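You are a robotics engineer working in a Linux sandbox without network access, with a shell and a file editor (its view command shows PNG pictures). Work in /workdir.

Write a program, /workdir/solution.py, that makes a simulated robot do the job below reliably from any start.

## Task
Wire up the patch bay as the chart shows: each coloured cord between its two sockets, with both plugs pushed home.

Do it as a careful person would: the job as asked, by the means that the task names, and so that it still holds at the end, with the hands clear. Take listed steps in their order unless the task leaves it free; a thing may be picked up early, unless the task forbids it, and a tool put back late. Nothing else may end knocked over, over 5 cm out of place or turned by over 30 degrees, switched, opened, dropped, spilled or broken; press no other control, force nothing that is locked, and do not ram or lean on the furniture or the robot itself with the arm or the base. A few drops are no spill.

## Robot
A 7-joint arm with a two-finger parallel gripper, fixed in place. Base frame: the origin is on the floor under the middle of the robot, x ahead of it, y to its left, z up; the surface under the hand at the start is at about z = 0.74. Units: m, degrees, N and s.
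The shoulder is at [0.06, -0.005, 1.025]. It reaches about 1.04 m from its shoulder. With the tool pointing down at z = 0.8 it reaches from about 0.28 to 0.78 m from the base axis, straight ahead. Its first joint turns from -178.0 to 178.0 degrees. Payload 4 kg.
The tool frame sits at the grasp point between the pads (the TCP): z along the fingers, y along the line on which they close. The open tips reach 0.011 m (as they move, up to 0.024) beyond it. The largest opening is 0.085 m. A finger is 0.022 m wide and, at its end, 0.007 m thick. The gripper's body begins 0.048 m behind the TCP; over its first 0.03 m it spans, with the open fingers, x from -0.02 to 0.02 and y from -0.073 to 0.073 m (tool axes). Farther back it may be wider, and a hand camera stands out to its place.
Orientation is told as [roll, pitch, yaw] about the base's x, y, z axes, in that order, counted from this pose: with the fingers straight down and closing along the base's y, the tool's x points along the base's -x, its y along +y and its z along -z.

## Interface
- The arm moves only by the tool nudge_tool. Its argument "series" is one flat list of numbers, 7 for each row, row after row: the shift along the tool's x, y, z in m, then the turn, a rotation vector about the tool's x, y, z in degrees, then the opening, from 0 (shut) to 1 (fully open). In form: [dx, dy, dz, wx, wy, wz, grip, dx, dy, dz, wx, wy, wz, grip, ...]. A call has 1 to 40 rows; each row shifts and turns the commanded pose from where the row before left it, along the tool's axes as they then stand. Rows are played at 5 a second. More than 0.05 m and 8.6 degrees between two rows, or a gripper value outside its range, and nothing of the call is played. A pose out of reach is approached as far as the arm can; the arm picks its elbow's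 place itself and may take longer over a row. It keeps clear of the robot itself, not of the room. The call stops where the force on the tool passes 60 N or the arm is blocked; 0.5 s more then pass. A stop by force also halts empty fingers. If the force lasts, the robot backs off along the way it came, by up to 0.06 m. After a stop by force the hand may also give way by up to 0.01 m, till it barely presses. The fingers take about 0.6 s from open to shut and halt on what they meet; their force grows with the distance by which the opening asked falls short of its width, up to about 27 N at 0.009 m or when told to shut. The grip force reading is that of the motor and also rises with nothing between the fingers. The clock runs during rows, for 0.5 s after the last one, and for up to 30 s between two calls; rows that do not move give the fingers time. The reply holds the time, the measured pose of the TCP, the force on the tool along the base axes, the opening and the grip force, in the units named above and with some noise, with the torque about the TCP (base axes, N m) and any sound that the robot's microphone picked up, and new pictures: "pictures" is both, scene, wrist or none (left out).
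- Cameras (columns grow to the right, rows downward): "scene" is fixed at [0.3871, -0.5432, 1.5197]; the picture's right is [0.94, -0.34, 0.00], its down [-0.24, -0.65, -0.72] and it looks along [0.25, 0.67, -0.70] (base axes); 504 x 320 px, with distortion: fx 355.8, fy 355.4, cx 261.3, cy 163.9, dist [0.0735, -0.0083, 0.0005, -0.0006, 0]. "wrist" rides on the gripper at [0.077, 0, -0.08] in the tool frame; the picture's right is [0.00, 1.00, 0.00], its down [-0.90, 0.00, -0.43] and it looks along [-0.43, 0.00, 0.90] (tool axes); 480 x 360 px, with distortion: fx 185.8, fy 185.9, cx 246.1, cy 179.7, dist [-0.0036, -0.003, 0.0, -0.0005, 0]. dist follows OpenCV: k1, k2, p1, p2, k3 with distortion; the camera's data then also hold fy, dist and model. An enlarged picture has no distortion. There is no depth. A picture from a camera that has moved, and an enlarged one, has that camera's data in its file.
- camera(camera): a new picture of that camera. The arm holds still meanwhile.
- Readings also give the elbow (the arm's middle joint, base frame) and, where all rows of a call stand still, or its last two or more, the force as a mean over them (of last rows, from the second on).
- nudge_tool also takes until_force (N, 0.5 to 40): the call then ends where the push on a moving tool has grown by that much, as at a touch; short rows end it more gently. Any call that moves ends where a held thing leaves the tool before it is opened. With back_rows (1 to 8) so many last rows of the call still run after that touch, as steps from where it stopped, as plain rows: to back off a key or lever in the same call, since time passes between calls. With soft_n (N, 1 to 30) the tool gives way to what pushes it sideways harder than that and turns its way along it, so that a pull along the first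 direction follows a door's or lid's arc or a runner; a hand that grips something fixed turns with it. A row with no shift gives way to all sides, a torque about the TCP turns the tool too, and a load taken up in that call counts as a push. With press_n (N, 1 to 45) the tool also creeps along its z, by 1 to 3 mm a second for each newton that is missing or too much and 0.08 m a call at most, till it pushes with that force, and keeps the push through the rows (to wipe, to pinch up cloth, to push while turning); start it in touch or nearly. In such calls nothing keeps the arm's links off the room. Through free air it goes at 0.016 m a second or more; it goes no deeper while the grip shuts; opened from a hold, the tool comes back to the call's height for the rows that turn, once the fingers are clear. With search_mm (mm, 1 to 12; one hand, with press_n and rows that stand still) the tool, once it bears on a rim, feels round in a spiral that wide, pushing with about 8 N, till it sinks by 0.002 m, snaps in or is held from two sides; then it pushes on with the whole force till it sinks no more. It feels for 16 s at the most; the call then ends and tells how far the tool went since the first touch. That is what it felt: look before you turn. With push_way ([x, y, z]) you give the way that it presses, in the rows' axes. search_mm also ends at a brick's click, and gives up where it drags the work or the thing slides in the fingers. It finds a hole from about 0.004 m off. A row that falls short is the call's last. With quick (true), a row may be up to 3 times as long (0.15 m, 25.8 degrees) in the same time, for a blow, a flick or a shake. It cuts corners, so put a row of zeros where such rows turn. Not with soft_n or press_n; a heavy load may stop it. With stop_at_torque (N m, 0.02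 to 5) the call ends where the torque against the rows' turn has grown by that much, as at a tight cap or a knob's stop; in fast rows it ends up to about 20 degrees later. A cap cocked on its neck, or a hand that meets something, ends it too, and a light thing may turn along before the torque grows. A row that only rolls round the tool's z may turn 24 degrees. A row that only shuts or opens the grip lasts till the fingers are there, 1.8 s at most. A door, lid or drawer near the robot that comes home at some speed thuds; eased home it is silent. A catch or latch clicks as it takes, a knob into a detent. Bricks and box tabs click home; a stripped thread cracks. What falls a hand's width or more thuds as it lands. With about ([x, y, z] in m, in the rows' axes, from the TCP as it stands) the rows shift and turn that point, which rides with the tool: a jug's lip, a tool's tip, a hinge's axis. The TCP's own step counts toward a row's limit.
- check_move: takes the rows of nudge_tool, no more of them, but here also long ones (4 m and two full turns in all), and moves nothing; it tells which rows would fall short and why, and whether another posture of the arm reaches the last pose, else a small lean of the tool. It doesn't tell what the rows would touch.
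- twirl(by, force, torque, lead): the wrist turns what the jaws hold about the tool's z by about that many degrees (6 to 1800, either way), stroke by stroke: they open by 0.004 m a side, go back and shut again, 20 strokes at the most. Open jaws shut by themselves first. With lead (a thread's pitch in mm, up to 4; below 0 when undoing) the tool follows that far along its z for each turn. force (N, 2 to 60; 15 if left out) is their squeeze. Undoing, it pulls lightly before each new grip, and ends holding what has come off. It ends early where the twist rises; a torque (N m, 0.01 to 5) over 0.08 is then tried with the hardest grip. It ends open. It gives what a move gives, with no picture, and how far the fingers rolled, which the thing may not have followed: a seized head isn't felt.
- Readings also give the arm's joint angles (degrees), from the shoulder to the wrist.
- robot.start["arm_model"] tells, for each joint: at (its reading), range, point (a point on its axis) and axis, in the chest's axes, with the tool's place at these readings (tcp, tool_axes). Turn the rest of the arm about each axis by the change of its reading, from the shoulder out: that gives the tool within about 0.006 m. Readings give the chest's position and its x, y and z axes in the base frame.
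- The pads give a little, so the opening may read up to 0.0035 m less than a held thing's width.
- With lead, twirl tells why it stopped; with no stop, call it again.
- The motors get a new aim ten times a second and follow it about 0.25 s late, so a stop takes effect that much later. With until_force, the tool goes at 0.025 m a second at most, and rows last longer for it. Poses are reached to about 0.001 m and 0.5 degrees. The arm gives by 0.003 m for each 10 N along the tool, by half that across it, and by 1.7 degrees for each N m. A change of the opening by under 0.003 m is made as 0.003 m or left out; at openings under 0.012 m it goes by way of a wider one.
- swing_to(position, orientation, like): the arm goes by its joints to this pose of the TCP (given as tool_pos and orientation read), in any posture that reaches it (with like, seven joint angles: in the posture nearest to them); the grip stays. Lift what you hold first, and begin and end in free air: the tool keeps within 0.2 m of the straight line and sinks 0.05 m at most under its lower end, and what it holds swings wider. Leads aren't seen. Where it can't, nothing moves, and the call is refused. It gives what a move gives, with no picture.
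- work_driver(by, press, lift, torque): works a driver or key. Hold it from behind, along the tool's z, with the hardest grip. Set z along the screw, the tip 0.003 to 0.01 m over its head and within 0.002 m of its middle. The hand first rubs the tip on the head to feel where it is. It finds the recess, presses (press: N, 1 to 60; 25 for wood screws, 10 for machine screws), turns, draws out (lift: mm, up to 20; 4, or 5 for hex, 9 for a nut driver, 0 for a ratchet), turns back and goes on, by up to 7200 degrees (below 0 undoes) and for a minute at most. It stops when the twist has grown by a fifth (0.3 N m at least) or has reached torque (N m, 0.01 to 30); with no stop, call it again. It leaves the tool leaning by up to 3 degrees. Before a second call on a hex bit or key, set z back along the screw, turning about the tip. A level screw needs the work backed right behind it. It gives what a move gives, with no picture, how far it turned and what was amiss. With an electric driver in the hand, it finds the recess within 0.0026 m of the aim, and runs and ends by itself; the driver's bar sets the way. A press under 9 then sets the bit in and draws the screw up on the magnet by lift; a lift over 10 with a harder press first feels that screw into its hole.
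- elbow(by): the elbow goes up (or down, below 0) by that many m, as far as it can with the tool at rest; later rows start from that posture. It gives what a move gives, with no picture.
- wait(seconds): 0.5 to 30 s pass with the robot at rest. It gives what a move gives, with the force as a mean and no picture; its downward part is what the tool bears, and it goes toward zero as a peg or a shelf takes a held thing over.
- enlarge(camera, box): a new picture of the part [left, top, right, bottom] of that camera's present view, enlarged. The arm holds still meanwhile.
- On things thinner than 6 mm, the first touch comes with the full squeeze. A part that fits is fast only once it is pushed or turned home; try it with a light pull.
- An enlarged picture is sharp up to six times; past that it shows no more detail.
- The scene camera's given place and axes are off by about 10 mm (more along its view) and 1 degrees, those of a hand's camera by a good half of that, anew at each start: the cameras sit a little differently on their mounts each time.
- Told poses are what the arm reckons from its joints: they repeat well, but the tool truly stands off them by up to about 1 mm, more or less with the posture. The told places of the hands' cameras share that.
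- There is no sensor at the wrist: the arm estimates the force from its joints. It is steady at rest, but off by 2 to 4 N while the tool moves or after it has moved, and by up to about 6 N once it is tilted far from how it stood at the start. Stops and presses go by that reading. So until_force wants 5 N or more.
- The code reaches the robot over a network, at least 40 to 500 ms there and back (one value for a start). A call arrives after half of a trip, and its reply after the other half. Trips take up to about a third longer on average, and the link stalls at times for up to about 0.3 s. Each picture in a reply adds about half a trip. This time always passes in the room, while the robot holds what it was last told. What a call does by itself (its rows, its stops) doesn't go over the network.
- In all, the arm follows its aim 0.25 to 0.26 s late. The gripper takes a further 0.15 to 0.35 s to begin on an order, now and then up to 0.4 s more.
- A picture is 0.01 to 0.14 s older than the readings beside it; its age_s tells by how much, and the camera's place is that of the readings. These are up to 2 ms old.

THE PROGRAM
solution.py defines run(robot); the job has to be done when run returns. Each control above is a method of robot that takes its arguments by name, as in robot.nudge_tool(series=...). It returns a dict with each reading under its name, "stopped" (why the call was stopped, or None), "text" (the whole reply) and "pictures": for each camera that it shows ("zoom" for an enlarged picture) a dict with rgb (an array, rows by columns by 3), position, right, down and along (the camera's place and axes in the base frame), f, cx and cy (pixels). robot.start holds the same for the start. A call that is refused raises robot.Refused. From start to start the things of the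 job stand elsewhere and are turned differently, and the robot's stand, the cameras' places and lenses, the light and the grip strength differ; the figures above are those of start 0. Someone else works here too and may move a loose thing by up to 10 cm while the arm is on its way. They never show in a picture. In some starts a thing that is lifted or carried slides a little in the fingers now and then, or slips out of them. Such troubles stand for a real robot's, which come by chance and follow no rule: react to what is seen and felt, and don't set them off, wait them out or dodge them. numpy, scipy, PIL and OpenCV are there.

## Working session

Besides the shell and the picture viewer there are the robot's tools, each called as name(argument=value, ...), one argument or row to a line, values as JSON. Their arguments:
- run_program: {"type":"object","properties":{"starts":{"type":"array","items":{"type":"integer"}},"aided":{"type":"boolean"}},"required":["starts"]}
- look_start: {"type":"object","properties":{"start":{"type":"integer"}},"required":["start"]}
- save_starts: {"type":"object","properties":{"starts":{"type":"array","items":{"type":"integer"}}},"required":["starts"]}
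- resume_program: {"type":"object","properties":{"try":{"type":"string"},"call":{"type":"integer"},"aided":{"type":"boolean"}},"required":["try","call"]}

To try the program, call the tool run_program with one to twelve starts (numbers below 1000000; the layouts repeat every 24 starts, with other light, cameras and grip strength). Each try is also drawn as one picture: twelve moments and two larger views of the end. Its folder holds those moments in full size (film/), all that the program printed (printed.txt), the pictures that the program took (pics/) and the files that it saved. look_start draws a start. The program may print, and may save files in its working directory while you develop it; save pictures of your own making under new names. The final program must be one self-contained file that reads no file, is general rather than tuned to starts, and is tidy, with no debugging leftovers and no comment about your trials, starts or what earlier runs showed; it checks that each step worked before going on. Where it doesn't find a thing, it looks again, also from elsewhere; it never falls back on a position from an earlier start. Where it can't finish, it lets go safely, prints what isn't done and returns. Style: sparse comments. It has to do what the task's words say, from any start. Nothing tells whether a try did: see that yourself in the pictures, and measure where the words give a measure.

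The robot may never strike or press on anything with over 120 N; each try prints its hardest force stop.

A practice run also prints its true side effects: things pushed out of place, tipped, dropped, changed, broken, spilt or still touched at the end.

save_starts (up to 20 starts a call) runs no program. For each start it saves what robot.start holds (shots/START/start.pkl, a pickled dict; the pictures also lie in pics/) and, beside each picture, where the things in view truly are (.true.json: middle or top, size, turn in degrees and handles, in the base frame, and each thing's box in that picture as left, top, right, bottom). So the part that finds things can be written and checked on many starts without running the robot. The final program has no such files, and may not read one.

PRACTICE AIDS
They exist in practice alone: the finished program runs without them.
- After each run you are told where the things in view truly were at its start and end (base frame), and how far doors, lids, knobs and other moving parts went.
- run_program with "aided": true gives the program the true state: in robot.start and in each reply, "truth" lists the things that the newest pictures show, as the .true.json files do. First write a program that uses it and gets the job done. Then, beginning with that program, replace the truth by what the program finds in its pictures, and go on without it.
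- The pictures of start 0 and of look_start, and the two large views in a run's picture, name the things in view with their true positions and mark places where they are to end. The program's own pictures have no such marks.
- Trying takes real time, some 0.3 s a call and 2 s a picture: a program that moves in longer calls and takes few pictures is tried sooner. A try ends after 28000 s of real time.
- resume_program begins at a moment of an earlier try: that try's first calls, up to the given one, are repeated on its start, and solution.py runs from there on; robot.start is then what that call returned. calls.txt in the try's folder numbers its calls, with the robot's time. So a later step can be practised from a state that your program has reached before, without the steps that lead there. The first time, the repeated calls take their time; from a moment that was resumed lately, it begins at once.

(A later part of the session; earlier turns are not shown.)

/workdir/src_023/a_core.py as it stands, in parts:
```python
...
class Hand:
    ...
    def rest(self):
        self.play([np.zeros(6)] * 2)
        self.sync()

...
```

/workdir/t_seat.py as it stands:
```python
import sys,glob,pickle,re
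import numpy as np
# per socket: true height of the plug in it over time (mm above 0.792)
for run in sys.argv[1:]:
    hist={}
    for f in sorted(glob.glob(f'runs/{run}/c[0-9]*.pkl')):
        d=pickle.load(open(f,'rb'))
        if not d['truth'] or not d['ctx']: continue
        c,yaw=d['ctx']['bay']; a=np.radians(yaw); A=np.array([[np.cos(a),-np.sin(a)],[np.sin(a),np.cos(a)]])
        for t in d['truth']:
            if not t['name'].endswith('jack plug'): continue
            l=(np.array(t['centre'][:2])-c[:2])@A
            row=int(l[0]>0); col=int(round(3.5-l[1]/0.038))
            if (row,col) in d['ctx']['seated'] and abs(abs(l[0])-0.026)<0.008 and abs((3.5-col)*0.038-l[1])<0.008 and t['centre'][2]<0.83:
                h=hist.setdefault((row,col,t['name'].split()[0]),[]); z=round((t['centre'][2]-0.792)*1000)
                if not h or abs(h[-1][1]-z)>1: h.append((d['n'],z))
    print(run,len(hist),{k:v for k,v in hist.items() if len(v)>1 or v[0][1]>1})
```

run_program(
  starts=[40,41,42,44,45,46,33,38,24,28,43,34],
  aided=true,
)

```text
start 40: the program ran to its end; ended at 1501 s after 680 calls; force stops 0; side effects: none; picture: runs/023_start40/film.png
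truly, at the start (base frame, m): orange patch cord middle [0.539, -0.229, 0.752]; orange jack plug middle [0.522, -0.111, 0.756], turned -179.0 degrees; orange jack plug middle [0.556, -0.111, 0.756], turned -180.0 degrees; green patch cord middle [0.539, 0.489, 0.752]; green jack plug middle [0.522, 0.371, 0.756], turned 0.0 degrees; green jack plug middle [0.556, 0.371, 0.756], turned -1.0 degrees; red patch cord middle [0.613, 0.489, 0.752]; red jack plug middle [0.596, 0.371, 0.756], turned -1.0 degrees; red jack plug middle [0.63, 0.371, 0.756], turned -180.0 degrees; white patch cord middle [0.687, 0.489, 0.752]; white jack plug middle [0.67, 0.371, 0.756], turned 0.0 degrees; white jack plug middle [0.704, 0.371, 0.756], turned -1.0 degrees; purple patch cord middle [0.761, 0.489, 0.752]; purple jack plug middle [0.744, 0.371, 0.756], turned -1.0 degrees; purple jack plug middle [0.778, 0.371, 0.756], turned -180.0 degrees; blue patch cord middle [0.613, -0.229, 0.752]
truly, at the end (base frame, m): orange patch cord middle [0.605, 0.172, 0.838]; orange jack plug middle [0.589, 0.075, 0.792], turned 67.0 degrees; orange jack plug middle [0.544, 0.229, 0.792], turned -66.0 degrees; green patch cord middle [0.546, 0.163, 0.817]; green jack plug middle [0.594, 0.189, 0.792], turned -10.0 degrees; green jack plug middle [0.539, 0.115, 0.792], turned -111.0 degrees; red patch cord middle [0.532, 0.231, 0.813]; red jack plug middle [0.597, 0.265, 0.792], turned -19.0 degrees; red jack plug middle [0.542, 0.191, 0.792], turned 113.0 degrees; white patch cord middle [0.538, 0.097, 0.822]; white jack plug middle [0.591, 0.113, 0.792], turned -152.0 degrees; white jack plug middle [0.541, 0.153, 0.792], turned 66.0 degrees; purple patch cord middle [0.544, 0.06, 0.832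]; purple jack plug middle [0.534, 0.001, 0.792], turned -85.0 degrees; purple jack plug middle [0.588, 0.037, 0.792], turned 154.0 degrees; blue patch cord middle [0.551, 0.217, 0.82]
All cords are wired.

start 41: the program ran to its end; ended at 2063 s after 1023 calls; force stops 1, the hardest at 74 N; side effects: none; picture: runs/023_start41/film.png
truly, at the start (base frame, m): orange patch cord middle [0.589, -0.179, 0.752]; orange jack plug middle [0.572, -0.061, 0.756], turned -179.0 degrees; orange jack plug middle [0.606, -0.061, 0.756], turned -180.0 degrees; green patch cord middle [0.581, 0.539, 0.752]; green jack plug middle [0.572, 0.42, 0.756], turned 3.0 degrees; green jack plug middle [0.605, 0.423, 0.756], turned 3.0 degrees; red patch cord middle [0.655, 0.544, 0.752]; red jack plug middle [0.645, 0.425, 0.756], turned 3.0 degrees; red jack plug middle [0.679, 0.427, 0.756], turned -176.0 degrees; white patch cord middle [0.729, 0.548, 0.752]; white jack plug middle [0.719, 0.43, 0.756], turned 3.0 degrees; white jack plug middle [0.753, 0.432, 0.756], turned 3.0 degrees; purple patch cord middle [0.803, 0.553, 0.752]; purple jack plug middle [0.793, 0.434, 0.756], turned 3.0 degrees; purple jack plug middle [0.827, 0.436, 0.756], turned -176.0 degrees; blue patch cord middle [0.663, -0.179, 0.752]
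truly, at the end (base frame, m): orange patch cord middle [0.646, 0.237, 0.834]; orange jack plug middle [0.57, 0.271, 0.796], turned 146.0 degrees; orange jack plug middle [0.661, 0.138, 0.792], turned -157.0 degrees; green patch cord middle [0.585, 0.221, 0.817]; green jack plug middle [0.601, 0.161, 0.792], turned -58.0 degrees; green jack plug middle [0.631, 0.248, 0.792], turned -102.0 degrees; red patch cord middle [0.563, 0.275, 0.812]; red jack plug middle [0.581, 0.234, 0.792], turned -47.0 degrees; red jack plug middle [0.611, 0.322, 0.792], turned -153.0 degrees; white patch cord middle [0.605, 0.15, 0.827]; white jack plug middle [0.651, 0.175, 0.792], turned -131.0 degrees; white jack plug middle [0.591, 0.198, 0.792], turned 124.0 degrees; purple patch cord middle [0.622, 0.108, 0.831]; purple jack plug middle [0.631, 0.051, 0.792], turned -69.0 degrees; purple jack plug middle [0.671, 0.102, 0.792], turned 170.0 degrees; blue patch cord middle [0.575, 0.266, 0.807]
blue the fingers met something beside the plug
blue the arm cannot go on from this grasp
yellow the way was blocked
pink the fingers met something beside the plug
pink the fingers met something beside the plug
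pink the fingers met something beside the plug
pink the fingers met something beside the plug
All cords are wired.

start 42: the program ran to its end; ended at 1593 s after 737 calls; force stops 0; side effects: none; picture: runs/023_start42/film.png
truly, at the start (base frame, m): orange patch cord middle [0.589, -0.279, 0.752]; orange jack plug middle [0.572, -0.161, 0.756], turned -179.0 degrees; orange jack plug middle [0.606, -0.161, 0.756], turned -180.0 degrees; green patch cord middle [0.588, 0.46, 0.752]; green jack plug middle [0.571, 0.342, 0.756], turned 0.0 degrees; green jack plug middle [0.605, 0.342, 0.756], turned -1.0 degrees; red patch cord middle [0.661, 0.46, 0.752]; red jack plug middle [0.645, 0.342, 0.756], turned 0.0 degrees; red jack plug middle [0.679, 0.342, 0.756], turned -180.0 degrees; white patch cord middle [0.736, 0.46, 0.752]; white jack plug middle [0.719, 0.342, 0.756], turned 0.0 degrees; white jack plug middle [0.753, 0.342, 0.756], turned -1.0 degrees; purple patch cord middle [0.81, 0.46, 0.752]; purple jack plug middle [0.793, 0.343, 0.756], turned 0.0 degrees; purple jack plug middle [0.827, 0.343, 0.756], turned -180.0 degrees; blue patch cord middle [0.663, -0.279, 0.752]
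truly, at the end (base frame, m): orange patch cord middle [0.594, 0.076, 0.833]; orange jack plug middle [0.607, 0.164, 0.792], turned -111.0 degrees; orange jack plug middle [0.661, 0.013, 0.793], turned 11.0 degrees; green patch cord middle [0.675, 0.079, 0.814]; green jack plug middle [0.66, 0.127, 0.792], turned 22.0 degrees; green jack plug middle [0.609, 0.05, 0.792], turned -104.0 degrees; red patch cord middle [0.6, 0.19, 0.823]; red jack plug middle [0.608, 0.126, 0.792], turned -82.0 degrees; red jack plug middle [0.659, 0.203, 0.792], turned 170.0 degrees; white patch cord middle [0.609, 0.038, 0.823]; white jack plug middle [0.661, 0.051, 0.792], turned -153.0 degrees; white jack plug middle [0.608, 0.088, 0.792], turned 93.0 degrees; purple patch cord middle [0.605, -0.009, 0.837]; purple jack plug middle [0.61, -0.064, 0.792], turned -82.0 degrees; purple jack plug middle [0.661, -0.025, 0.792], turned 157.0 degrees; blue patch cord middle [0.675, 0.215, 0.812]
orange the fingers closed to 0.0032 m
orange the fingers closed to 0.0032 m
orange the plug slipped out of the fingers
orange the fingers closed to 0.0032 m
orange the plug slipped out of the fingers
All cords are wired.

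start 44: the program ran to its end; ended at 1469 s after 720 calls; force stops 0; side effects: none; picture: runs/023_start44/film.png
truly, at the start (base frame, m): orange patch cord middle [0.539, -0.229, 0.752]; orange jack plug middle [0.522, -0.111, 0.756], turned -179.0 degrees; orange jack plug middle [0.556, -0.111, 0.756], turned -180.0 degrees; green patch cord middle [0.543, 0.501, 0.752]; green jack plug middle [0.525, 0.383, 0.756], turned 0.0 degrees; green jack plug middle [0.559, 0.383, 0.756], turned -1.0 degrees; red patch cord middle [0.616, 0.501, 0.752]; red jack plug middle [0.599, 0.383, 0.756], turned -1.0 degrees; red jack plug middle [0.633, 0.383, 0.756], turned 180.0 degrees; white patch cord middle [0.691, 0.5, 0.752]; white jack plug middle [0.673, 0.383, 0.756], turned 0.0 degrees; white jack plug middle [0.707, 0.383, 0.756], turned -1.0 degrees; purple patch cord middle [0.765, 0.5, 0.752]; purple jack plug middle [0.747, 0.383, 0.756], turned -1.0 degrees; purple jack plug middle [0.781, 0.382, 0.756], turned 180.0 degrees; blue patch cord middle [0.613, -0.229, 0.752]
truly, at the end (base frame, m): orange patch cord middle [0.636, 0.163, 0.852]; orange jack plug middle [0.573, 0.223, 0.792], turned 114.0 degrees; orange jack plug middle [0.619, 0.069, 0.793], turned -83.0 degrees; green patch cord middle [0.639, 0.132, 0.807]; green jack plug middle [0.623, 0.183, 0.792], turned 64.0 degrees; green jack plug middle [0.569, 0.109, 0.792], turned -111.0 degrees; red patch cord middle [0.565, 0.235, 0.818]; red jack plug middle [0.571, 0.185, 0.793], turned -82.0 degrees; red jack plug middle [0.626, 0.259, 0.792], turned 163.0 degrees; white patch cord middle [0.567, 0.102, 0.828]; white jack plug middle [0.621, 0.107, 0.793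], turned -154.0 degrees; white jack plug middle [0.57, 0.147, 0.793], turned 71.0 degrees; purple patch cord middle [0.556, 0.033, 0.818]; purple jack plug middle [0.564, -0.005, 0.792], turned -83.0 degrees; purple jack plug middle [0.618, 0.031, 0.792], turned 154.0 degrees; blue patch cord middle [0.569, 0.21, 0.814]
All cords are wired.

start 45: the program ran to its end; ended at 2233 s after 1069 calls; force stops 0; side effects: none; picture: runs/023_start45/film.png
truly, at the start (base frame, m): orange patch cord middle [0.539, -0.229, 0.752]; orange jack plug middle [0.522, -0.111, 0.756], turned -179.0 degrees; orange jack plug middle [0.556, -0.111, 0.756], turned -180.0 degrees; green patch cord middle [0.544, 0.507, 0.752]; green jack plug middle [0.522, 0.39, 0.756], turned -2.0 degrees; green jack plug middle [0.556, 0.389, 0.756], turned -3.0 degrees; red patch cord middle [0.617, 0.505, 0.752]; red jack plug middle [0.596, 0.387, 0.756], turned -2.0 degrees; red jack plug middle [0.63, 0.386, 0.756], turned 178.0 degrees; white patch cord middle [0.691, 0.502, 0.752]; white jack plug middle [0.67, 0.385, 0.756], turned -2.0 degrees; white jack plug middle [0.704, 0.384, 0.756], turned -3.0 degrees; purple patch cord middle [0.765, 0.499, 0.752]; purple jack plug middle [0.744, 0.382, 0.756], turned -3.0 degrees; purple jack plug middle [0.778, 0.381, 0.756], turned 178.0 degrees; blue patch cord middle [0.613, -0.229, 0.752]
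truly, at the end (base frame, m): orange patch cord middle [0.609, 0.165, 0.839]; orange jack plug middle [0.593, 0.068, 0.792], turned 109.0 degrees; orange jack plug middle [0.559, 0.225, 0.792], turned -64.0 degrees; green patch cord middle [0.572, 0.133, 0.817]; green jack plug middle [0.606, 0.181, 0.792], turned 66.0 degrees; green jack plug middle [0.545, 0.111, 0.792], turned -124.0 degrees; red patch cord middle [0.562, 0.239, 0.812]; red jack plug middle [0.554, 0.187, 0.792], turned -87.0 degrees; red jack plug middle [0.615, 0.256, 0.792], turned 173.0 degrees; white patch cord middle [0.537, 0.091, 0.813]; white jack plug middle [0.597, 0.105, 0.792], turned -155.0 degrees; white jack plug middle [0.55, 0.149, 0.792], turned 83.0 degrees; purple patch cord middle [0.543, 0.054, 0.826]; purple jack plug middle [0.532, -0.002, 0.792], turned -92.0 degrees; purple jack plug middle [0.588, 0.03, 0.792], turned 146.0 degrees; blue patch cord middle [0.554, 0.213, 0.821]
All cords are wired.

start 46: the program ran to its end; ended at 1609 s after 703 calls; force stops 0; side effects: none; picture: runs/023_start46/film.png
truly, at the start (base frame, m): orange patch cord middle [0.537, -0.181, 0.752]; orange jack plug middle [0.52, -0.062, 0.756], turned -179.0 degrees; orange jack plug middle [0.554, -0.062, 0.756], turned -179.0 degrees; green patch cord middle [0.539, 0.539, 0.752]; green jack plug middle [0.522, 0.421, 0.756], turned 0.0 degrees; green jack plug middle [0.556, 0.421, 0.756], turned -1.0 degrees; red patch cord middle [0.613, 0.539, 0.752]; red jack plug middle [0.596, 0.421, 0.756], turned -1.0 degrees; red jack plug middle [0.63, 0.421, 0.756], turned -180.0 degrees; white patch cord middle [0.687, 0.539, 0.752]; white jack plug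 middle [0.67, 0.421, 0.756], turned 0.0 degrees; white jack plug middle [0.704, 0.421, 0.756], turned -1.0 degrees; purple patch cord middle [0.761, 0.539, 0.752]; purple jack plug middle [0.744, 0.421, 0.756], turned -1.0 degrees; purple jack plug middle [0.778, 0.421, 0.756], turned -180.0 degrees; blue patch cord middle [0.612, -0.18, 0.752]
truly, at the end (base frame, m): orange patch cord middle [0.613, 0.217, 0.845]; orange jack plug middle [0.599, 0.125, 0.792], turned 145.0 degrees; orange jack plug middle [0.541, 0.275, 0.792], turned -69.0 degrees; green patch cord middle [0.62, 0.196, 0.823]; green jack plug middle [0.594, 0.239, 0.792], turned 112.0 degrees; green jack plug middle [0.546, 0.161, 0.792], turned -125.0 degrees; red patch cord middle [0.529, 0.288, 0.819]; red jack plug middle [0.543, 0.237, 0.792], turned -68.0 degrees; red jack plug middle [0.591, 0.315, 0.792], turned 169.0 degrees; white patch cord middle [0.547, 0.146, 0.824]; white jack plug middle [0.598, 0.163, 0.792], turned -150.0 degrees; white jack plug middle [0.544, 0.199, 0.792], turned 89.0 degrees; purple patch cord middle [0.557, 0.108, 0.831]; purple jack plug middle [0.55, 0.047, 0.792], turned -81.0 degrees; purple jack plug middle [0.601, 0.087, 0.792], turned 158.0 degrees; blue patch cord middle [0.606, 0.325, 0.811]
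orange the plug slipped out of the fingers
All cords are wired.

start 33: the program ran to its end; ended at 1836 s after 773 calls; force stops 2, the hardest at 60 N; side effects: none; picture: runs/023_start33/film.png
truly, at the start (base frame, m): orange patch cord middle [0.534, -0.237, 0.752]; orange jack plug middle [0.523, -0.117, 0.756], turned 178.0 degrees; orange jack plug middle [0.557, -0.119, 0.756], turned 177.0 degrees; green patch cord middle [0.532, 0.515, 0.752]; green jack plug middle [0.523, 0.397, 0.756], turned 4.0 degrees; green jack plug middle [0.557, 0.399, 0.756], turned 3.0 degrees; red patch cord middle [0.606, 0.521, 0.752]; red jack plug middle [0.597, 0.402, 0.756], turned 3.0 degrees; red jack plug middle [0.63, 0.404, 0.756], turned -176.0 degrees; white patch cord middle [0.68, 0.525, 0.752]; white jack plug middle [0.67, 0.407, 0.756], turned 4.0 degrees; white jack plug middle [0.704, 0.409, 0.756], turned 3.0 degrees; purple patch cord middle [0.754, 0.53, 0.752]; purple jack plug middle [0.744, 0.411, 0.756], turned 3.0 degrees; purple jack plug middle [0.778, 0.414, 0.756], turned -176.0 degrees; blue patch cord middle [0.608, -0.24, 0.752]
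truly, at the end (base frame, m): orange patch cord middle [0.603, 0.163, 0.828]; orange jack plug middle [0.594, 0.078, 0.792], turned 115.0 degrees; orange jack plug middle [0.542, 0.23, 0.792], turned -64.0 degrees; green patch cord middle [0.612, 0.141, 0.808]; green jack plug middle [0.594, 0.192, 0.792], turned 115.0 degrees; green jack plug middle [0.542, 0.116, 0.792], turned -107.0 degrees; red patch cord middle [0.531, 0.239, 0.811]; red jack plug middle [0.542, 0.192, 0.792], turned -69.0 degrees; red jack plug middle [0.594, 0.268, 0.792], turned 164.0 degrees; white patch cord middle [0.539, 0.098, 0.821]; white jack plug middle [0.594, 0.116, 0.792], turned -151.0 degrees; white jack plug middle [0.542, 0.154, 0.792], turned 70.0 degrees; purple patch cord middle [0.537, 0.058, 0.839]; purple jack plug middle [0.542, 0.002, 0.792], turned -83.0 degrees; purple jack plug middle [0.594, 0.04, 0.792], turned 156.0 degrees; blue patch cord middle [0.549, 0.213, 0.82]
All cords are wired.

start 38: the program ran to its end; ended at 1427 s after 614 calls; force stops 0; side effects: none; picture: runs/023_start38/film.png
truly, at the start (base frame, m): orange patch cord middle [0.539, -0.129, 0.752]; orange jack plug middle [0.522, -0.011, 0.756], turned -179.0 degrees; orange jack plug middle [0.556, -0.011, 0.756], turned -180.0 degrees; green patch cord middle [0.534, 0.588, 0.752]; green jack plug middle [0.52, 0.47, 0.756], turned 1.0 degrees; green jack plug middle [0.554, 0.471, 0.756], turned 1.0 degrees; red patch cord middle [0.608, 0.591, 0.752]; red jack plug middle [0.594, 0.472, 0.756], turned 1.0 degrees; red jack plug middle [0.628, 0.473, 0.756], turned -178.0 degrees; white patch cord middle [0.682, 0.592, 0.752]; white jack plug middle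 [0.668, 0.474, 0.756], turned 1.0 degrees; white jack plug middle [0.702, 0.475, 0.756], turned 1.0 degrees; purple patch cord middle [0.756, 0.594, 0.752]; purple jack plug middle [0.742, 0.476, 0.756], turned 1.0 degrees; purple jack plug middle [0.776, 0.477, 0.756], turned -178.0 degrees; blue patch cord middle [0.613, -0.129, 0.752]
truly, at the end (base frame, m): orange patch cord middle [0.622, 0.272, 0.838]; orange jack plug middle [0.605, 0.182, 0.792], turned 143.0 degrees; orange jack plug middle [0.55, 0.333, 0.792], turned -66.0 degrees; green patch cord middle [0.562, 0.284, 0.818]; green jack plug middle [0.553, 0.219, 0.793], turned -84.0 degrees; green jack plug middle [0.603, 0.296, 0.792], turned -116.0 degrees; red patch cord middle [0.542, 0.345, 0.814]; red jack plug middle [0.551, 0.295, 0.792], turned -69.0 degrees; red jack plug middle [0.601, 0.372, 0.792], turned -177.0 degrees; white patch cord middle [0.553, 0.205, 0.825]; white jack plug middle [0.605, 0.22, 0.792], turned -150.0 degrees; white jack plug middle [0.552, 0.257, 0.792], turned 70.0 degrees; purple patch cord middle [0.56, 0.162, 0.829]; purple jack plug middle [0.555, 0.105, 0.792], turned -82.0 degrees; purple jack plug middle [0.606, 0.144, 0.792], turned 156.0 degrees; blue patch cord middle [0.551, 0.328, 0.815]
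All cords are wired.

start 24: the program ran to its end; ended at 1536 s after 715 calls; force stops 0; side effects: none; picture: runs/023_start24/film.png
truly, at the start (base frame, m): orange patch cord middle [0.539, -0.129, 0.752]; orange jack plug middle [0.522, -0.011, 0.756], turned -179.0 degrees; orange jack plug middle [0.556, -0.011, 0.756], turned -180.0 degrees; green patch cord middle [0.539, 0.589, 0.752]; green jack plug middle [0.522, 0.471, 0.756], turned 0.0 degrees; green jack plug middle [0.556, 0.471, 0.756], turned -1.0 degrees; red patch cord middle [0.613, 0.589, 0.752]; red jack plug middle [0.596, 0.471, 0.756], turned -1.0 degrees; red jack plug middle [0.63, 0.471, 0.756], turned -180.0 degrees; white patch cord middle [0.687, 0.589, 0.752]; white jack plug middle [0.67, 0.471, 0.756], turned 0.0 degrees; white jack plug middle [0.704, 0.471, 0.756], turned -1.0 degrees; purple patch cord middle [0.761, 0.589, 0.752]; purple jack plug middle [0.744, 0.471, 0.756], turned -1.0 degrees; purple jack plug middle [0.778, 0.471, 0.756], turned -180.0 degrees; blue patch cord middle [0.613, -0.129, 0.752]
truly, at the end (base frame, m): orange patch cord middle [0.616, 0.268, 0.837]; orange jack plug middle [0.601, 0.179, 0.792], turned 160.0 degrees; orange jack plug middle [0.548, 0.33, 0.792], turned -79.0 degrees; green patch cord middle [0.572, 0.275, 0.834]; green jack plug middle [0.549, 0.216, 0.792], turned -85.0 degrees; green jack plug middle [0.601, 0.293, 0.792], turned -113.0 degrees; red patch cord middle [0.551, 0.349, 0.82]; red jack plug middle [0.549, 0.292, 0.792], turned -71.0 degrees; red jack plug middle [0.6, 0.369, 0.792], turned -158.0 degrees; white patch cord middle [0.548, 0.202, 0.823]; white jack plug middle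 [0.601, 0.217, 0.792], turned -152.0 degrees; white jack plug middle [0.549, 0.255, 0.792], turned 71.0 degrees; purple patch cord middle [0.556, 0.161, 0.83]; purple jack plug middle [0.55, 0.102, 0.792], turned -83.0 degrees; purple jack plug middle [0.602, 0.141, 0.792], turned 156.0 degrees; blue patch cord middle [0.571, 0.308, 0.815]
All cords are wired.

start 28: the program ran to its end; ended at 1673 s after 756 calls; force stops 0; side effects: none; picture: runs/023_start28/film.png
truly, at the start (base frame, m): orange patch cord middle [0.589, -0.329, 0.752]; orange jack plug middle [0.572, -0.211, 0.756], turned -179.0 degrees; orange jack plug middle [0.606, -0.211, 0.756], turned -180.0 degrees; green patch cord middle [0.589, 0.389, 0.752]; green jack plug middle [0.572, 0.271, 0.756], turned 0.0 degrees; green jack plug middle [0.606, 0.271, 0.756], turned -1.0 degrees; red patch cord middle [0.663, 0.389, 0.752]; red jack plug middle [0.646, 0.271, 0.756], turned -1.0 degrees; red jack plug middle [0.68, 0.271, 0.756], turned -180.0 degrees; white patch cord middle [0.737, 0.389, 0.752]; white jack plug middle [0.72, 0.271, 0.756], turned 0.0 degrees; white jack plug middle [0.754, 0.271, 0.756], turned -1.0 degrees; purple patch cord middle [0.811, 0.389, 0.752]; purple jack plug middle [0.794, 0.271, 0.756], turned -1.0 degrees; purple jack plug middle [0.828, 0.271, 0.756], turned -180.0 degrees; blue patch cord middle [0.663, -0.329, 0.752]
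truly, at the end (base frame, m): orange patch cord middle [0.638, 0.07, 0.827]; orange jack plug middle [0.632, -0.025, 0.792], turned 57.0 degrees; orange jack plug middle [0.58, 0.127, 0.792], turned -65.0 degrees; green patch cord middle [0.65, 0.04, 0.806]; green jack plug middle [0.632, 0.089, 0.792], turned 113.0 degrees; green jack plug middle [0.58, 0.013, 0.792], turned -129.0 degrees; red patch cord middle [0.652, 0.115, 0.814]; red jack plug middle [0.632, 0.165, 0.792], turned 96.0 degrees; red jack plug middle [0.58, 0.089, 0.792], turned -129.0 degrees; white patch cord middle [0.578, -0.003, 0.823]; white jack plug middle [0.632, 0.013, 0.792], turned -151.0 degrees; white jack plug middle [0.58, 0.051, 0.792], turned 69.0 degrees; purple patch cord middle [0.586, -0.042, 0.834]; purple jack plug middle [0.58, -0.101, 0.792], turned -83.0 degrees; purple jack plug middle [0.632, -0.063, 0.792], turned 156.0 degrees; blue patch cord middle [0.578, 0.112, 0.809]
pink the plug slipped out of the fingers
All cords are wired.

start 43: the program ran to its end; ended at 1558 s after 687 calls; force stops 0; side effects: none; picture: runs/023_start43/film.png
truly, at the start (base frame, m): orange patch cord middle [0.592, -0.198, 0.752]; orange jack plug middle [0.571, -0.08, 0.756], turned -177.0 degrees; orange jack plug middle [0.605, -0.079, 0.756], turned -178.0 degrees; green patch cord middle [0.589, 0.539, 0.752]; green jack plug middle [0.572, 0.421, 0.756], turned 0.0 degrees; green jack plug middle [0.606, 0.421, 0.756], turned -1.0 degrees; red patch cord middle [0.663, 0.539, 0.752]; red jack plug middle [0.646, 0.421, 0.756], turned -1.0 degrees; red jack plug middle [0.68, 0.421, 0.756], turned -180.0 degrees; white patch cord middle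 [0.737, 0.539, 0.752]; white jack plug middle [0.72, 0.421, 0.756], turned 0.0 degrees; white jack plug middle [0.754, 0.421, 0.756], turned -1.0 degrees; purple patch cord middle [0.811, 0.539, 0.752]; purple jack plug middle [0.794, 0.421, 0.756], turned -1.0 degrees; purple jack plug middle [0.828, 0.421, 0.756], turned -180.0 degrees; blue patch cord middle [0.667, -0.195, 0.752]
truly, at the end (base frame, m): orange patch cord middle [0.59, 0.185, 0.843]; orange jack plug middle [0.607, 0.272, 0.793], turned -110.0 degrees; orange jack plug middle [0.661, 0.121, 0.792], turned 28.0 degrees; green patch cord middle [0.61, 0.222, 0.821]; green jack plug middle [0.609, 0.158, 0.792], turned -82.0 degrees; green jack plug middle [0.66, 0.235, 0.792], turned -116.0 degrees; red patch cord middle [0.598, 0.283, 0.813]; red jack plug middle [0.608, 0.234, 0.792], turned -64.0 degrees; red jack plug middle [0.658, 0.31, 0.792], turned -179.0 degrees; white patch cord middle [0.608, 0.146, 0.825]; white jack plug middle [0.661, 0.158, 0.792], turned -151.0 degrees; white jack plug middle [0.608, 0.196, 0.792], turned 69.0 degrees; purple patch cord middle [0.618, 0.102, 0.836]; purple jack plug middle [0.611, 0.044, 0.792], turned -82.0 degrees; purple jack plug middle [0.662, 0.083, 0.792], turned 157.0 degrees; blue patch cord middle [0.68, 0.318, 0.815]
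All cords are wired.

start 34: the program ran to its end; ended at 1626 s after 686 calls; force stops 0; side effects: none; picture: runs/023_start34/film.png
truly, at the start (base frame, m): orange patch cord middle [0.541, -0.128, 0.752]; orange jack plug middle [0.524, -0.01, 0.756], turned -179.0 degrees; orange jack plug middle [0.558, -0.01, 0.756], turned -180.0 degrees; green patch cord middle [0.539, 0.589, 0.752]; green jack plug middle [0.522, 0.471, 0.756], turned 0.0 degrees; green jack plug middle [0.556, 0.471, 0.756], turned -1.0 degrees; red patch cord middle [0.613, 0.589, 0.752]; red jack plug middle [0.596, 0.471, 0.756], turned -1.0 degrees; red jack plug middle [0.63, 0.471, 0.756], turned -180.0 degrees; white patch cord middle [0.687, 0.589, 0.752]; white jack plug middle [0.67, 0.471, 0.756], turned 0.0 degrees; white jack plug middle [0.704, 0.471, 0.756], turned -1.0 degrees; purple patch cord middle [0.761, 0.589, 0.752]; purple jack plug middle [0.744, 0.471, 0.756], turned -1.0 degrees; purple jack plug middle [0.778, 0.471, 0.756], turned -180.0 degrees; blue patch cord middle [0.615, -0.128, 0.752]
truly, at the end (base frame, m): orange patch cord middle [0.582, 0.273, 0.848]; orange jack plug middle [0.63, 0.176, 0.792], turned -83.0 degrees; orange jack plug middle [0.585, 0.33, 0.792], turned 20.0 degrees; green patch cord middle [0.653, 0.228, 0.815]; green jack plug middle [0.635, 0.29, 0.792], turned 107.0 degrees; green jack plug middle [0.58, 0.216, 0.792], turned -117.0 degrees; red patch cord middle [0.58, 0.35, 0.819]; red jack plug middle [0.583, 0.292, 0.792], turned -74.0 degrees; red jack plug middle [0.639, 0.366, 0.792], turned -168.0 degrees; white patch cord middle [0.581, 0.203, 0.826]; white jack plug middle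 [0.632, 0.214, 0.792], turned -154.0 degrees; white jack plug middle [0.581, 0.254, 0.792], turned 110.0 degrees; purple patch cord middle [0.554, 0.142, 0.811]; purple jack plug middle [0.575, 0.102, 0.792], turned -84.0 degrees; purple jack plug middle [0.628, 0.138, 0.792], turned 5.0 degrees; blue patch cord middle [0.664, 0.379, 0.846]
red the plug slipped out of the fingers
pink the plug slipped out of the fingers
All cords are wired.
```

```bash
cd /workdir; R=$(ls runs | grep ^023); python3 t_seat.py $R; for r in $R; do echo "$r: shoulder $(grep -c 'SHOULDER pushed' runs/$r/log.txt) comb $(grep -c 'COMB eased' runs/$r/log.txt) stirstop $(grep -c 'STIR stopped' runs/$r/log.txt) missed $(grep -c MISSED runs/$r/log.txt) hooked $(grep -c HOOKED runs/$r/log.txt) trouble $(grep -c TROUBLE runs/$r/log.txt) slid $(grep -c 'SLID' runs/$r/log.txt) proud $(grep -c PROUD runs/$r/log.txt) gone $(grep -c GONE runs/$r/log.txt) moved $(grep -c 'BAY MOVED' runs/$r/log.txt) searched $(grep -c searched runs/$r/log.txt) real $(tail -5 runs/$r/log.txt | grep -o 'real [0-9/]*' | tail -1)"; done
```

```text
023_start24 10 {(0, 3, 'white'): [(410, 0), (429, 2), (443, 0)]}
023_start28 10 {(0, 1, 'orange'): [(507, 2), (522, 6), (536, 0)]}
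023_start33 10 {(0, 3, 'white'): [(399, 4), (415, 7), (428, 0)], (0, 1, 'orange'): [(508, 2), (523, 6), (537, 0)]}
023_start34 10 {}
023_start38 10 {(0, 4, 'green'): [(216, 2)]}
023_start40 10 {(0, 1, 'orange'): [(446, 3), (461, 6), (474, 0)]}
023_start41 11 {(0, 1, 'orange'): [(591, 3), (607, 6), (625, 4), (641, 9), (658, 2), (674, 6), (690, 3), (705, 7), (720, 2), (724, 4)]}
023_start42 10 {}
023_start43 10 {}
023_start44 10 {}
023_start45 10 {(0, 3, 'white'): [(396, 0), (413, 3), (426, 0), (874, 2), (890, 0), (911, 2), (927, 0), (944, 3), (961, 0), (981, 4), (997, 0)], (1, 4, 'white'): [(466, 3), (491, 0)], (0, 1, 'orange'): [(544, 0), (558, 2), (571, 0)]}
023_start46 10 {}
023_start24: shoulder 4 comb 2 stirstop 0 missed 0 hooked 1 trouble 0 slid 0 proud 0 gone 0 moved 1 searched 9 real 
023_start28: shoulder 6 comb 2 stirstop 0 missed 1 hooked 0 trouble 1 slid 0 proud 1 gone 0 moved 1 searched 7 real real 3/4159
023_start33: shoulder 10 comb 2 stirstop 0 missed 0 hooked 0 trouble 0 slid 0 proud 0 gone 0 moved 2 searched 8 real 
023_start34: shoulder 1 comb 0 stirstop 0 missed 0 hooked 0 trouble 2 slid 0 proud 0 gone 0 moved 0 searched 10 real 
023_start38: shoulder 0 comb 0 stirstop 0 missed 0 hooked 0 trouble 0 slid 0 proud 0 gone 0 moved 0 searched 7 real 
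023_start40: shoulder 4 comb 1 stirstop 0 missed 0 hooked 0 trouble 0 slid 0 proud 1 gone 0 moved 0 searched 8 real real 2/3897
023_start41: shoulder 6 comb 4 stirstop 0 missed 0 hooked 0 trouble 7 slid 3 proud 0 gone 0 moved 1 searched 4 real 
023_start42: shoulder 1 comb 0 stirstop 0 missed 0 hooked 0 trouble 5 slid 0 proud 0 gone 0 moved 0 searched 1 real real 1/3407
023_start43: shoulder 0 comb 0 stirstop 0 missed 0 hooked 0 trouble 0 slid 0 proud 0 gone 0 moved 0 searched 9 real 
023_start44: shoulder 6 comb 2 stirstop 0 missed 0 hooked 0 trouble 0 slid 0 proud 0 gone 0 moved 0 searched 2 real 
023_start45: shoulder 20 comb 8 stirstop 0 missed 0 hooked 4 trouble 0 slid 0 proud 4 gone 0 moved 2 searched 1 real real 2/6557
023_start46: shoulder 0 comb 0 stirstop 0 missed 0 hooked 0 trouble 1 slid 1 proud 0 gone 0 moved 2 searched 10 real real 2/3533
```

```bash
cd /workdir; cat > t_snap.py <<'EOF'
import sys,re
for run in sys.argv[1:]:
    out=[]
    for l in open(f'runs/{run}/log.txt'):
        if l.startswith('=='): name=l.split()[1][:2]+l.split('(')[1][0]
        if l.startswith('PROUD'): out.append('\n    P%s'%l[6:12].replace(' ',''))
        if l.startswith('pushed'):
            h=float(l.split(']')[0].split()[-1].strip('[')); rest=l.split(']')[1].split()
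            out.append('%s:%s%s/%.0f'%(name,rest[0],'' if len(rest)>1 else '!',h))
        if l.startswith('SHOULDER pushed'):
            out[-1]+='{%s%s}'%(l.split(']')[0].split()[-1].strip('['),'s' if 'snap' in l else '')
    print(run[4:],' '.join(out))
EOF
python3 t_snap.py $(ls runs | grep ^023)
```

```text
start24 re0:0/-0 re1:25/-1 bl0:35/-1{6.6}{-0.5} bl1:25/-1 gr0:0/-1 gr1:0/-1 ye0:25/-1 ye1:25/-2 wh0:35/-0{8.2}{-0.1} wh1:25/-2 or0:25/0 or1:0/-1 pu0:25/-1 pu1:25/-2 pi0:25/1 pi1:0/-1
start28 re0:25/-2 re1:25/-6{7.9}{-0.6} bl0:25/-1 bl1:25/-2 gr0:25/-2 gr1:45!/-13{-0.4s} ye0:25/-1 ye1:0/-2 wh0:25/-1 wh1:25/-2 or0:45!/-7{1.5}{-0.9s} or1:0/-2 pu0:25/-2 pu1:25/-0 pi0:25/-1 pi1:0/-1 
    P(1,4){-0.9}
start33 re0:0/-1 re1:35/-8{-0.7} bl0:0/-1 bl1:25/-1 gr0:25/-4{-0.6} gr1:35/-2{-0.8} ye0:25/-4{-0.6} ye1:25/-1 wh0:45!/-2{2.9s}{-0.4} wh1:25/-2 or0:45!/-3{1.6}{-0.6s} or1:25/-2 pu0:45!/-10{-0.7s} pu1:0/-1 pi0:35/-1{-0.6} pi1:0/-2
start34 re0:25/-2 re1:0/-2 bl0:25/-1 bl1:0/-1 gr0:0/-1 gr1:25/-1 ye0:25/-1 ye1:0/-2 wh0:25/-1 wh1:0/-2 or0:25/-1 or1:0/-2 pu0:25/-2 pu1:25/-2 pi0:35/-1{-1.} pi1:0/-1
start38 re0:25/-0 re1:25/-1 bl0:25/-2 bl1:25/-2 gr0:25/-0 gr1:0/-1 ye0:25/-1 ye1:25/-1 wh0:25/-1 wh1:0/-2 or0:0/-0 or1:25/-1 pu0:25/-2 pu1:0/-0 pi0:25/-2 pi1:25/-1
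start40 re0:25/-1 re1:25/-1 bl0:25/-1 bl1:25/-2 gr0:25/-1 gr1:0/-1 ye0:25/-0 ye1:25/-1 wh0:35/-1{-0.4} wh1:0/-1 or0:45!/-4{2.}{-0.4s} or1:0/-1 pu0:25/-1 pu1:0/-1 pi0:25/0 pi1:25/-1 
    P(1,4){-0.5}
start41 re0:25/-1 re1:25/-2 bl0:25/-2 bl1:0/-1 gr0:25/-2 gr1:0/-2 ye0:25/-1 ye1:25/-1 wh0:25/-1 wh1:25/-1 or0:45!/-7{11.}{2.7s}{7.8}{2.5}{0.6} or1:25/-1 pu0:25/-2 pu1:25/-1 pi0:35/-1{-0.6} pi1:25/-1
start42 re0:25/-2 re1:25/-2 bl0:25/-1 bl1:25/-1 gr0:25/-1 gr1:25/0 ye0:25/-1 ye1:25/-1 wh0:25/-1 wh1:25/-1 or0:35/-0{-0.4} or1:25/0 pu0:25/-1 pu1:25/-1 pi0:25/-1 pi1:25/-2
start43 re0:25/-0 re1:0/-2 bl0:25/-2 bl1:25/-2 gr0:25/-1 gr1:25/-1 ye0:25/-0 ye1:25/-1 wh0:25/-1 wh1:25/-1 or0:25/-1 or1:25/-0 pu0:25/-2 pu1:25/-1 pi0:25/-0 pi1:25/-2
start44 re0:25/-0 re1:25/-1 bl0:35/-1{-0.6} bl1:25/-1 gr0:25/-1 gr1:25/-1 ye0:25/-1 ye1:35/-1{8.4}{-0.5} wh0:25/-0 wh1:25/-0 or0:35/-2{-0.3} or1:25/-1 pu0:25/-1 pu1:25/-1 pi0:35/-1{8.5}{-0.5} pi1:25/-2
start45 re0:25/-2 re1:25/-1 bl0:35/-1{-0.5} bl1:25/-1 gr0:25/-1 gr1:35/-2{-0.8} ye0:25/-2 ye1:25/-1 wh0:35/-3{8.}{-0.8} wh1:45!/-5{8.1}{-0.7s} or0:45/-3{8.5}{-0.9} or1:25/-2 pu0:35/-2{-0.7} pu1:25/-1 pi0:45/-1{7.8}{-0.6} pi1:35/-2{-0.6} 
    P(0,3){11.2}{13.3}{8.7}{10.}{12.9} 
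    P(1,4){-0.6} 
    P(0,3){0.8} 
    P(1,4){-0.7}
start46 re0:0/-1 re1:25/-1 bl0:0/-0 bl1:25/-1 gr0:25/-0 gr1:25/-0 ye0:25/-2 ye1:0/-0 wh0:25/-0 wh1:25/-1 or0:0/0 or1:0/-2 pu0:25/-1 pu1:25/-0 pi0:25/-0 pi1:25/-1
```

```bash
cd /workdir; ls; wc -l src/*; cat build.sh
```

```text
ba0.py
build.sh
ed.py
kin0.py
mkres.py
mont.py
off.py
pics
runs
seg.py
sheet.py
shots
solution.py
solution_014.py
solution_023.py
src
src_012
src_014
src_023
start0
t_above.py
t_cal.py
t_col.py
t_fine.py
t_geo.py
t_held.py
t_map.py
t_panel.py
t_plan.py
t_seat.py
t_sight.py
t_snap.py
t_stand.py
t_w.py
tri.py
v
   419 src/a_core.py
   156 src/b_bay.py
    50 src/c2_held.py
   237 src/c_sight.py
   320 src/d_plan.py
    66 src/dev.py
    31 src/e1.py
    81 src/e2.py
   580 src/e_job.py
    62 src/x_base.py
    19 src/x_hook.py
    36 src/x_pull.py
    30 src/x_push.py
    13 src/x_resume.py
     7 src/x_secure.py
    20 src/x_wing.py
  2127 total
#!/bin/sh
cd /workdir && cat src/a_core.py src/b_bay.py src/c_sight.py src/c2_held.py src/d_plan.py src/dev.py src/e_job.py > solution.py && python3 -m py_compile solution.py && rm -rf __pycache__
```

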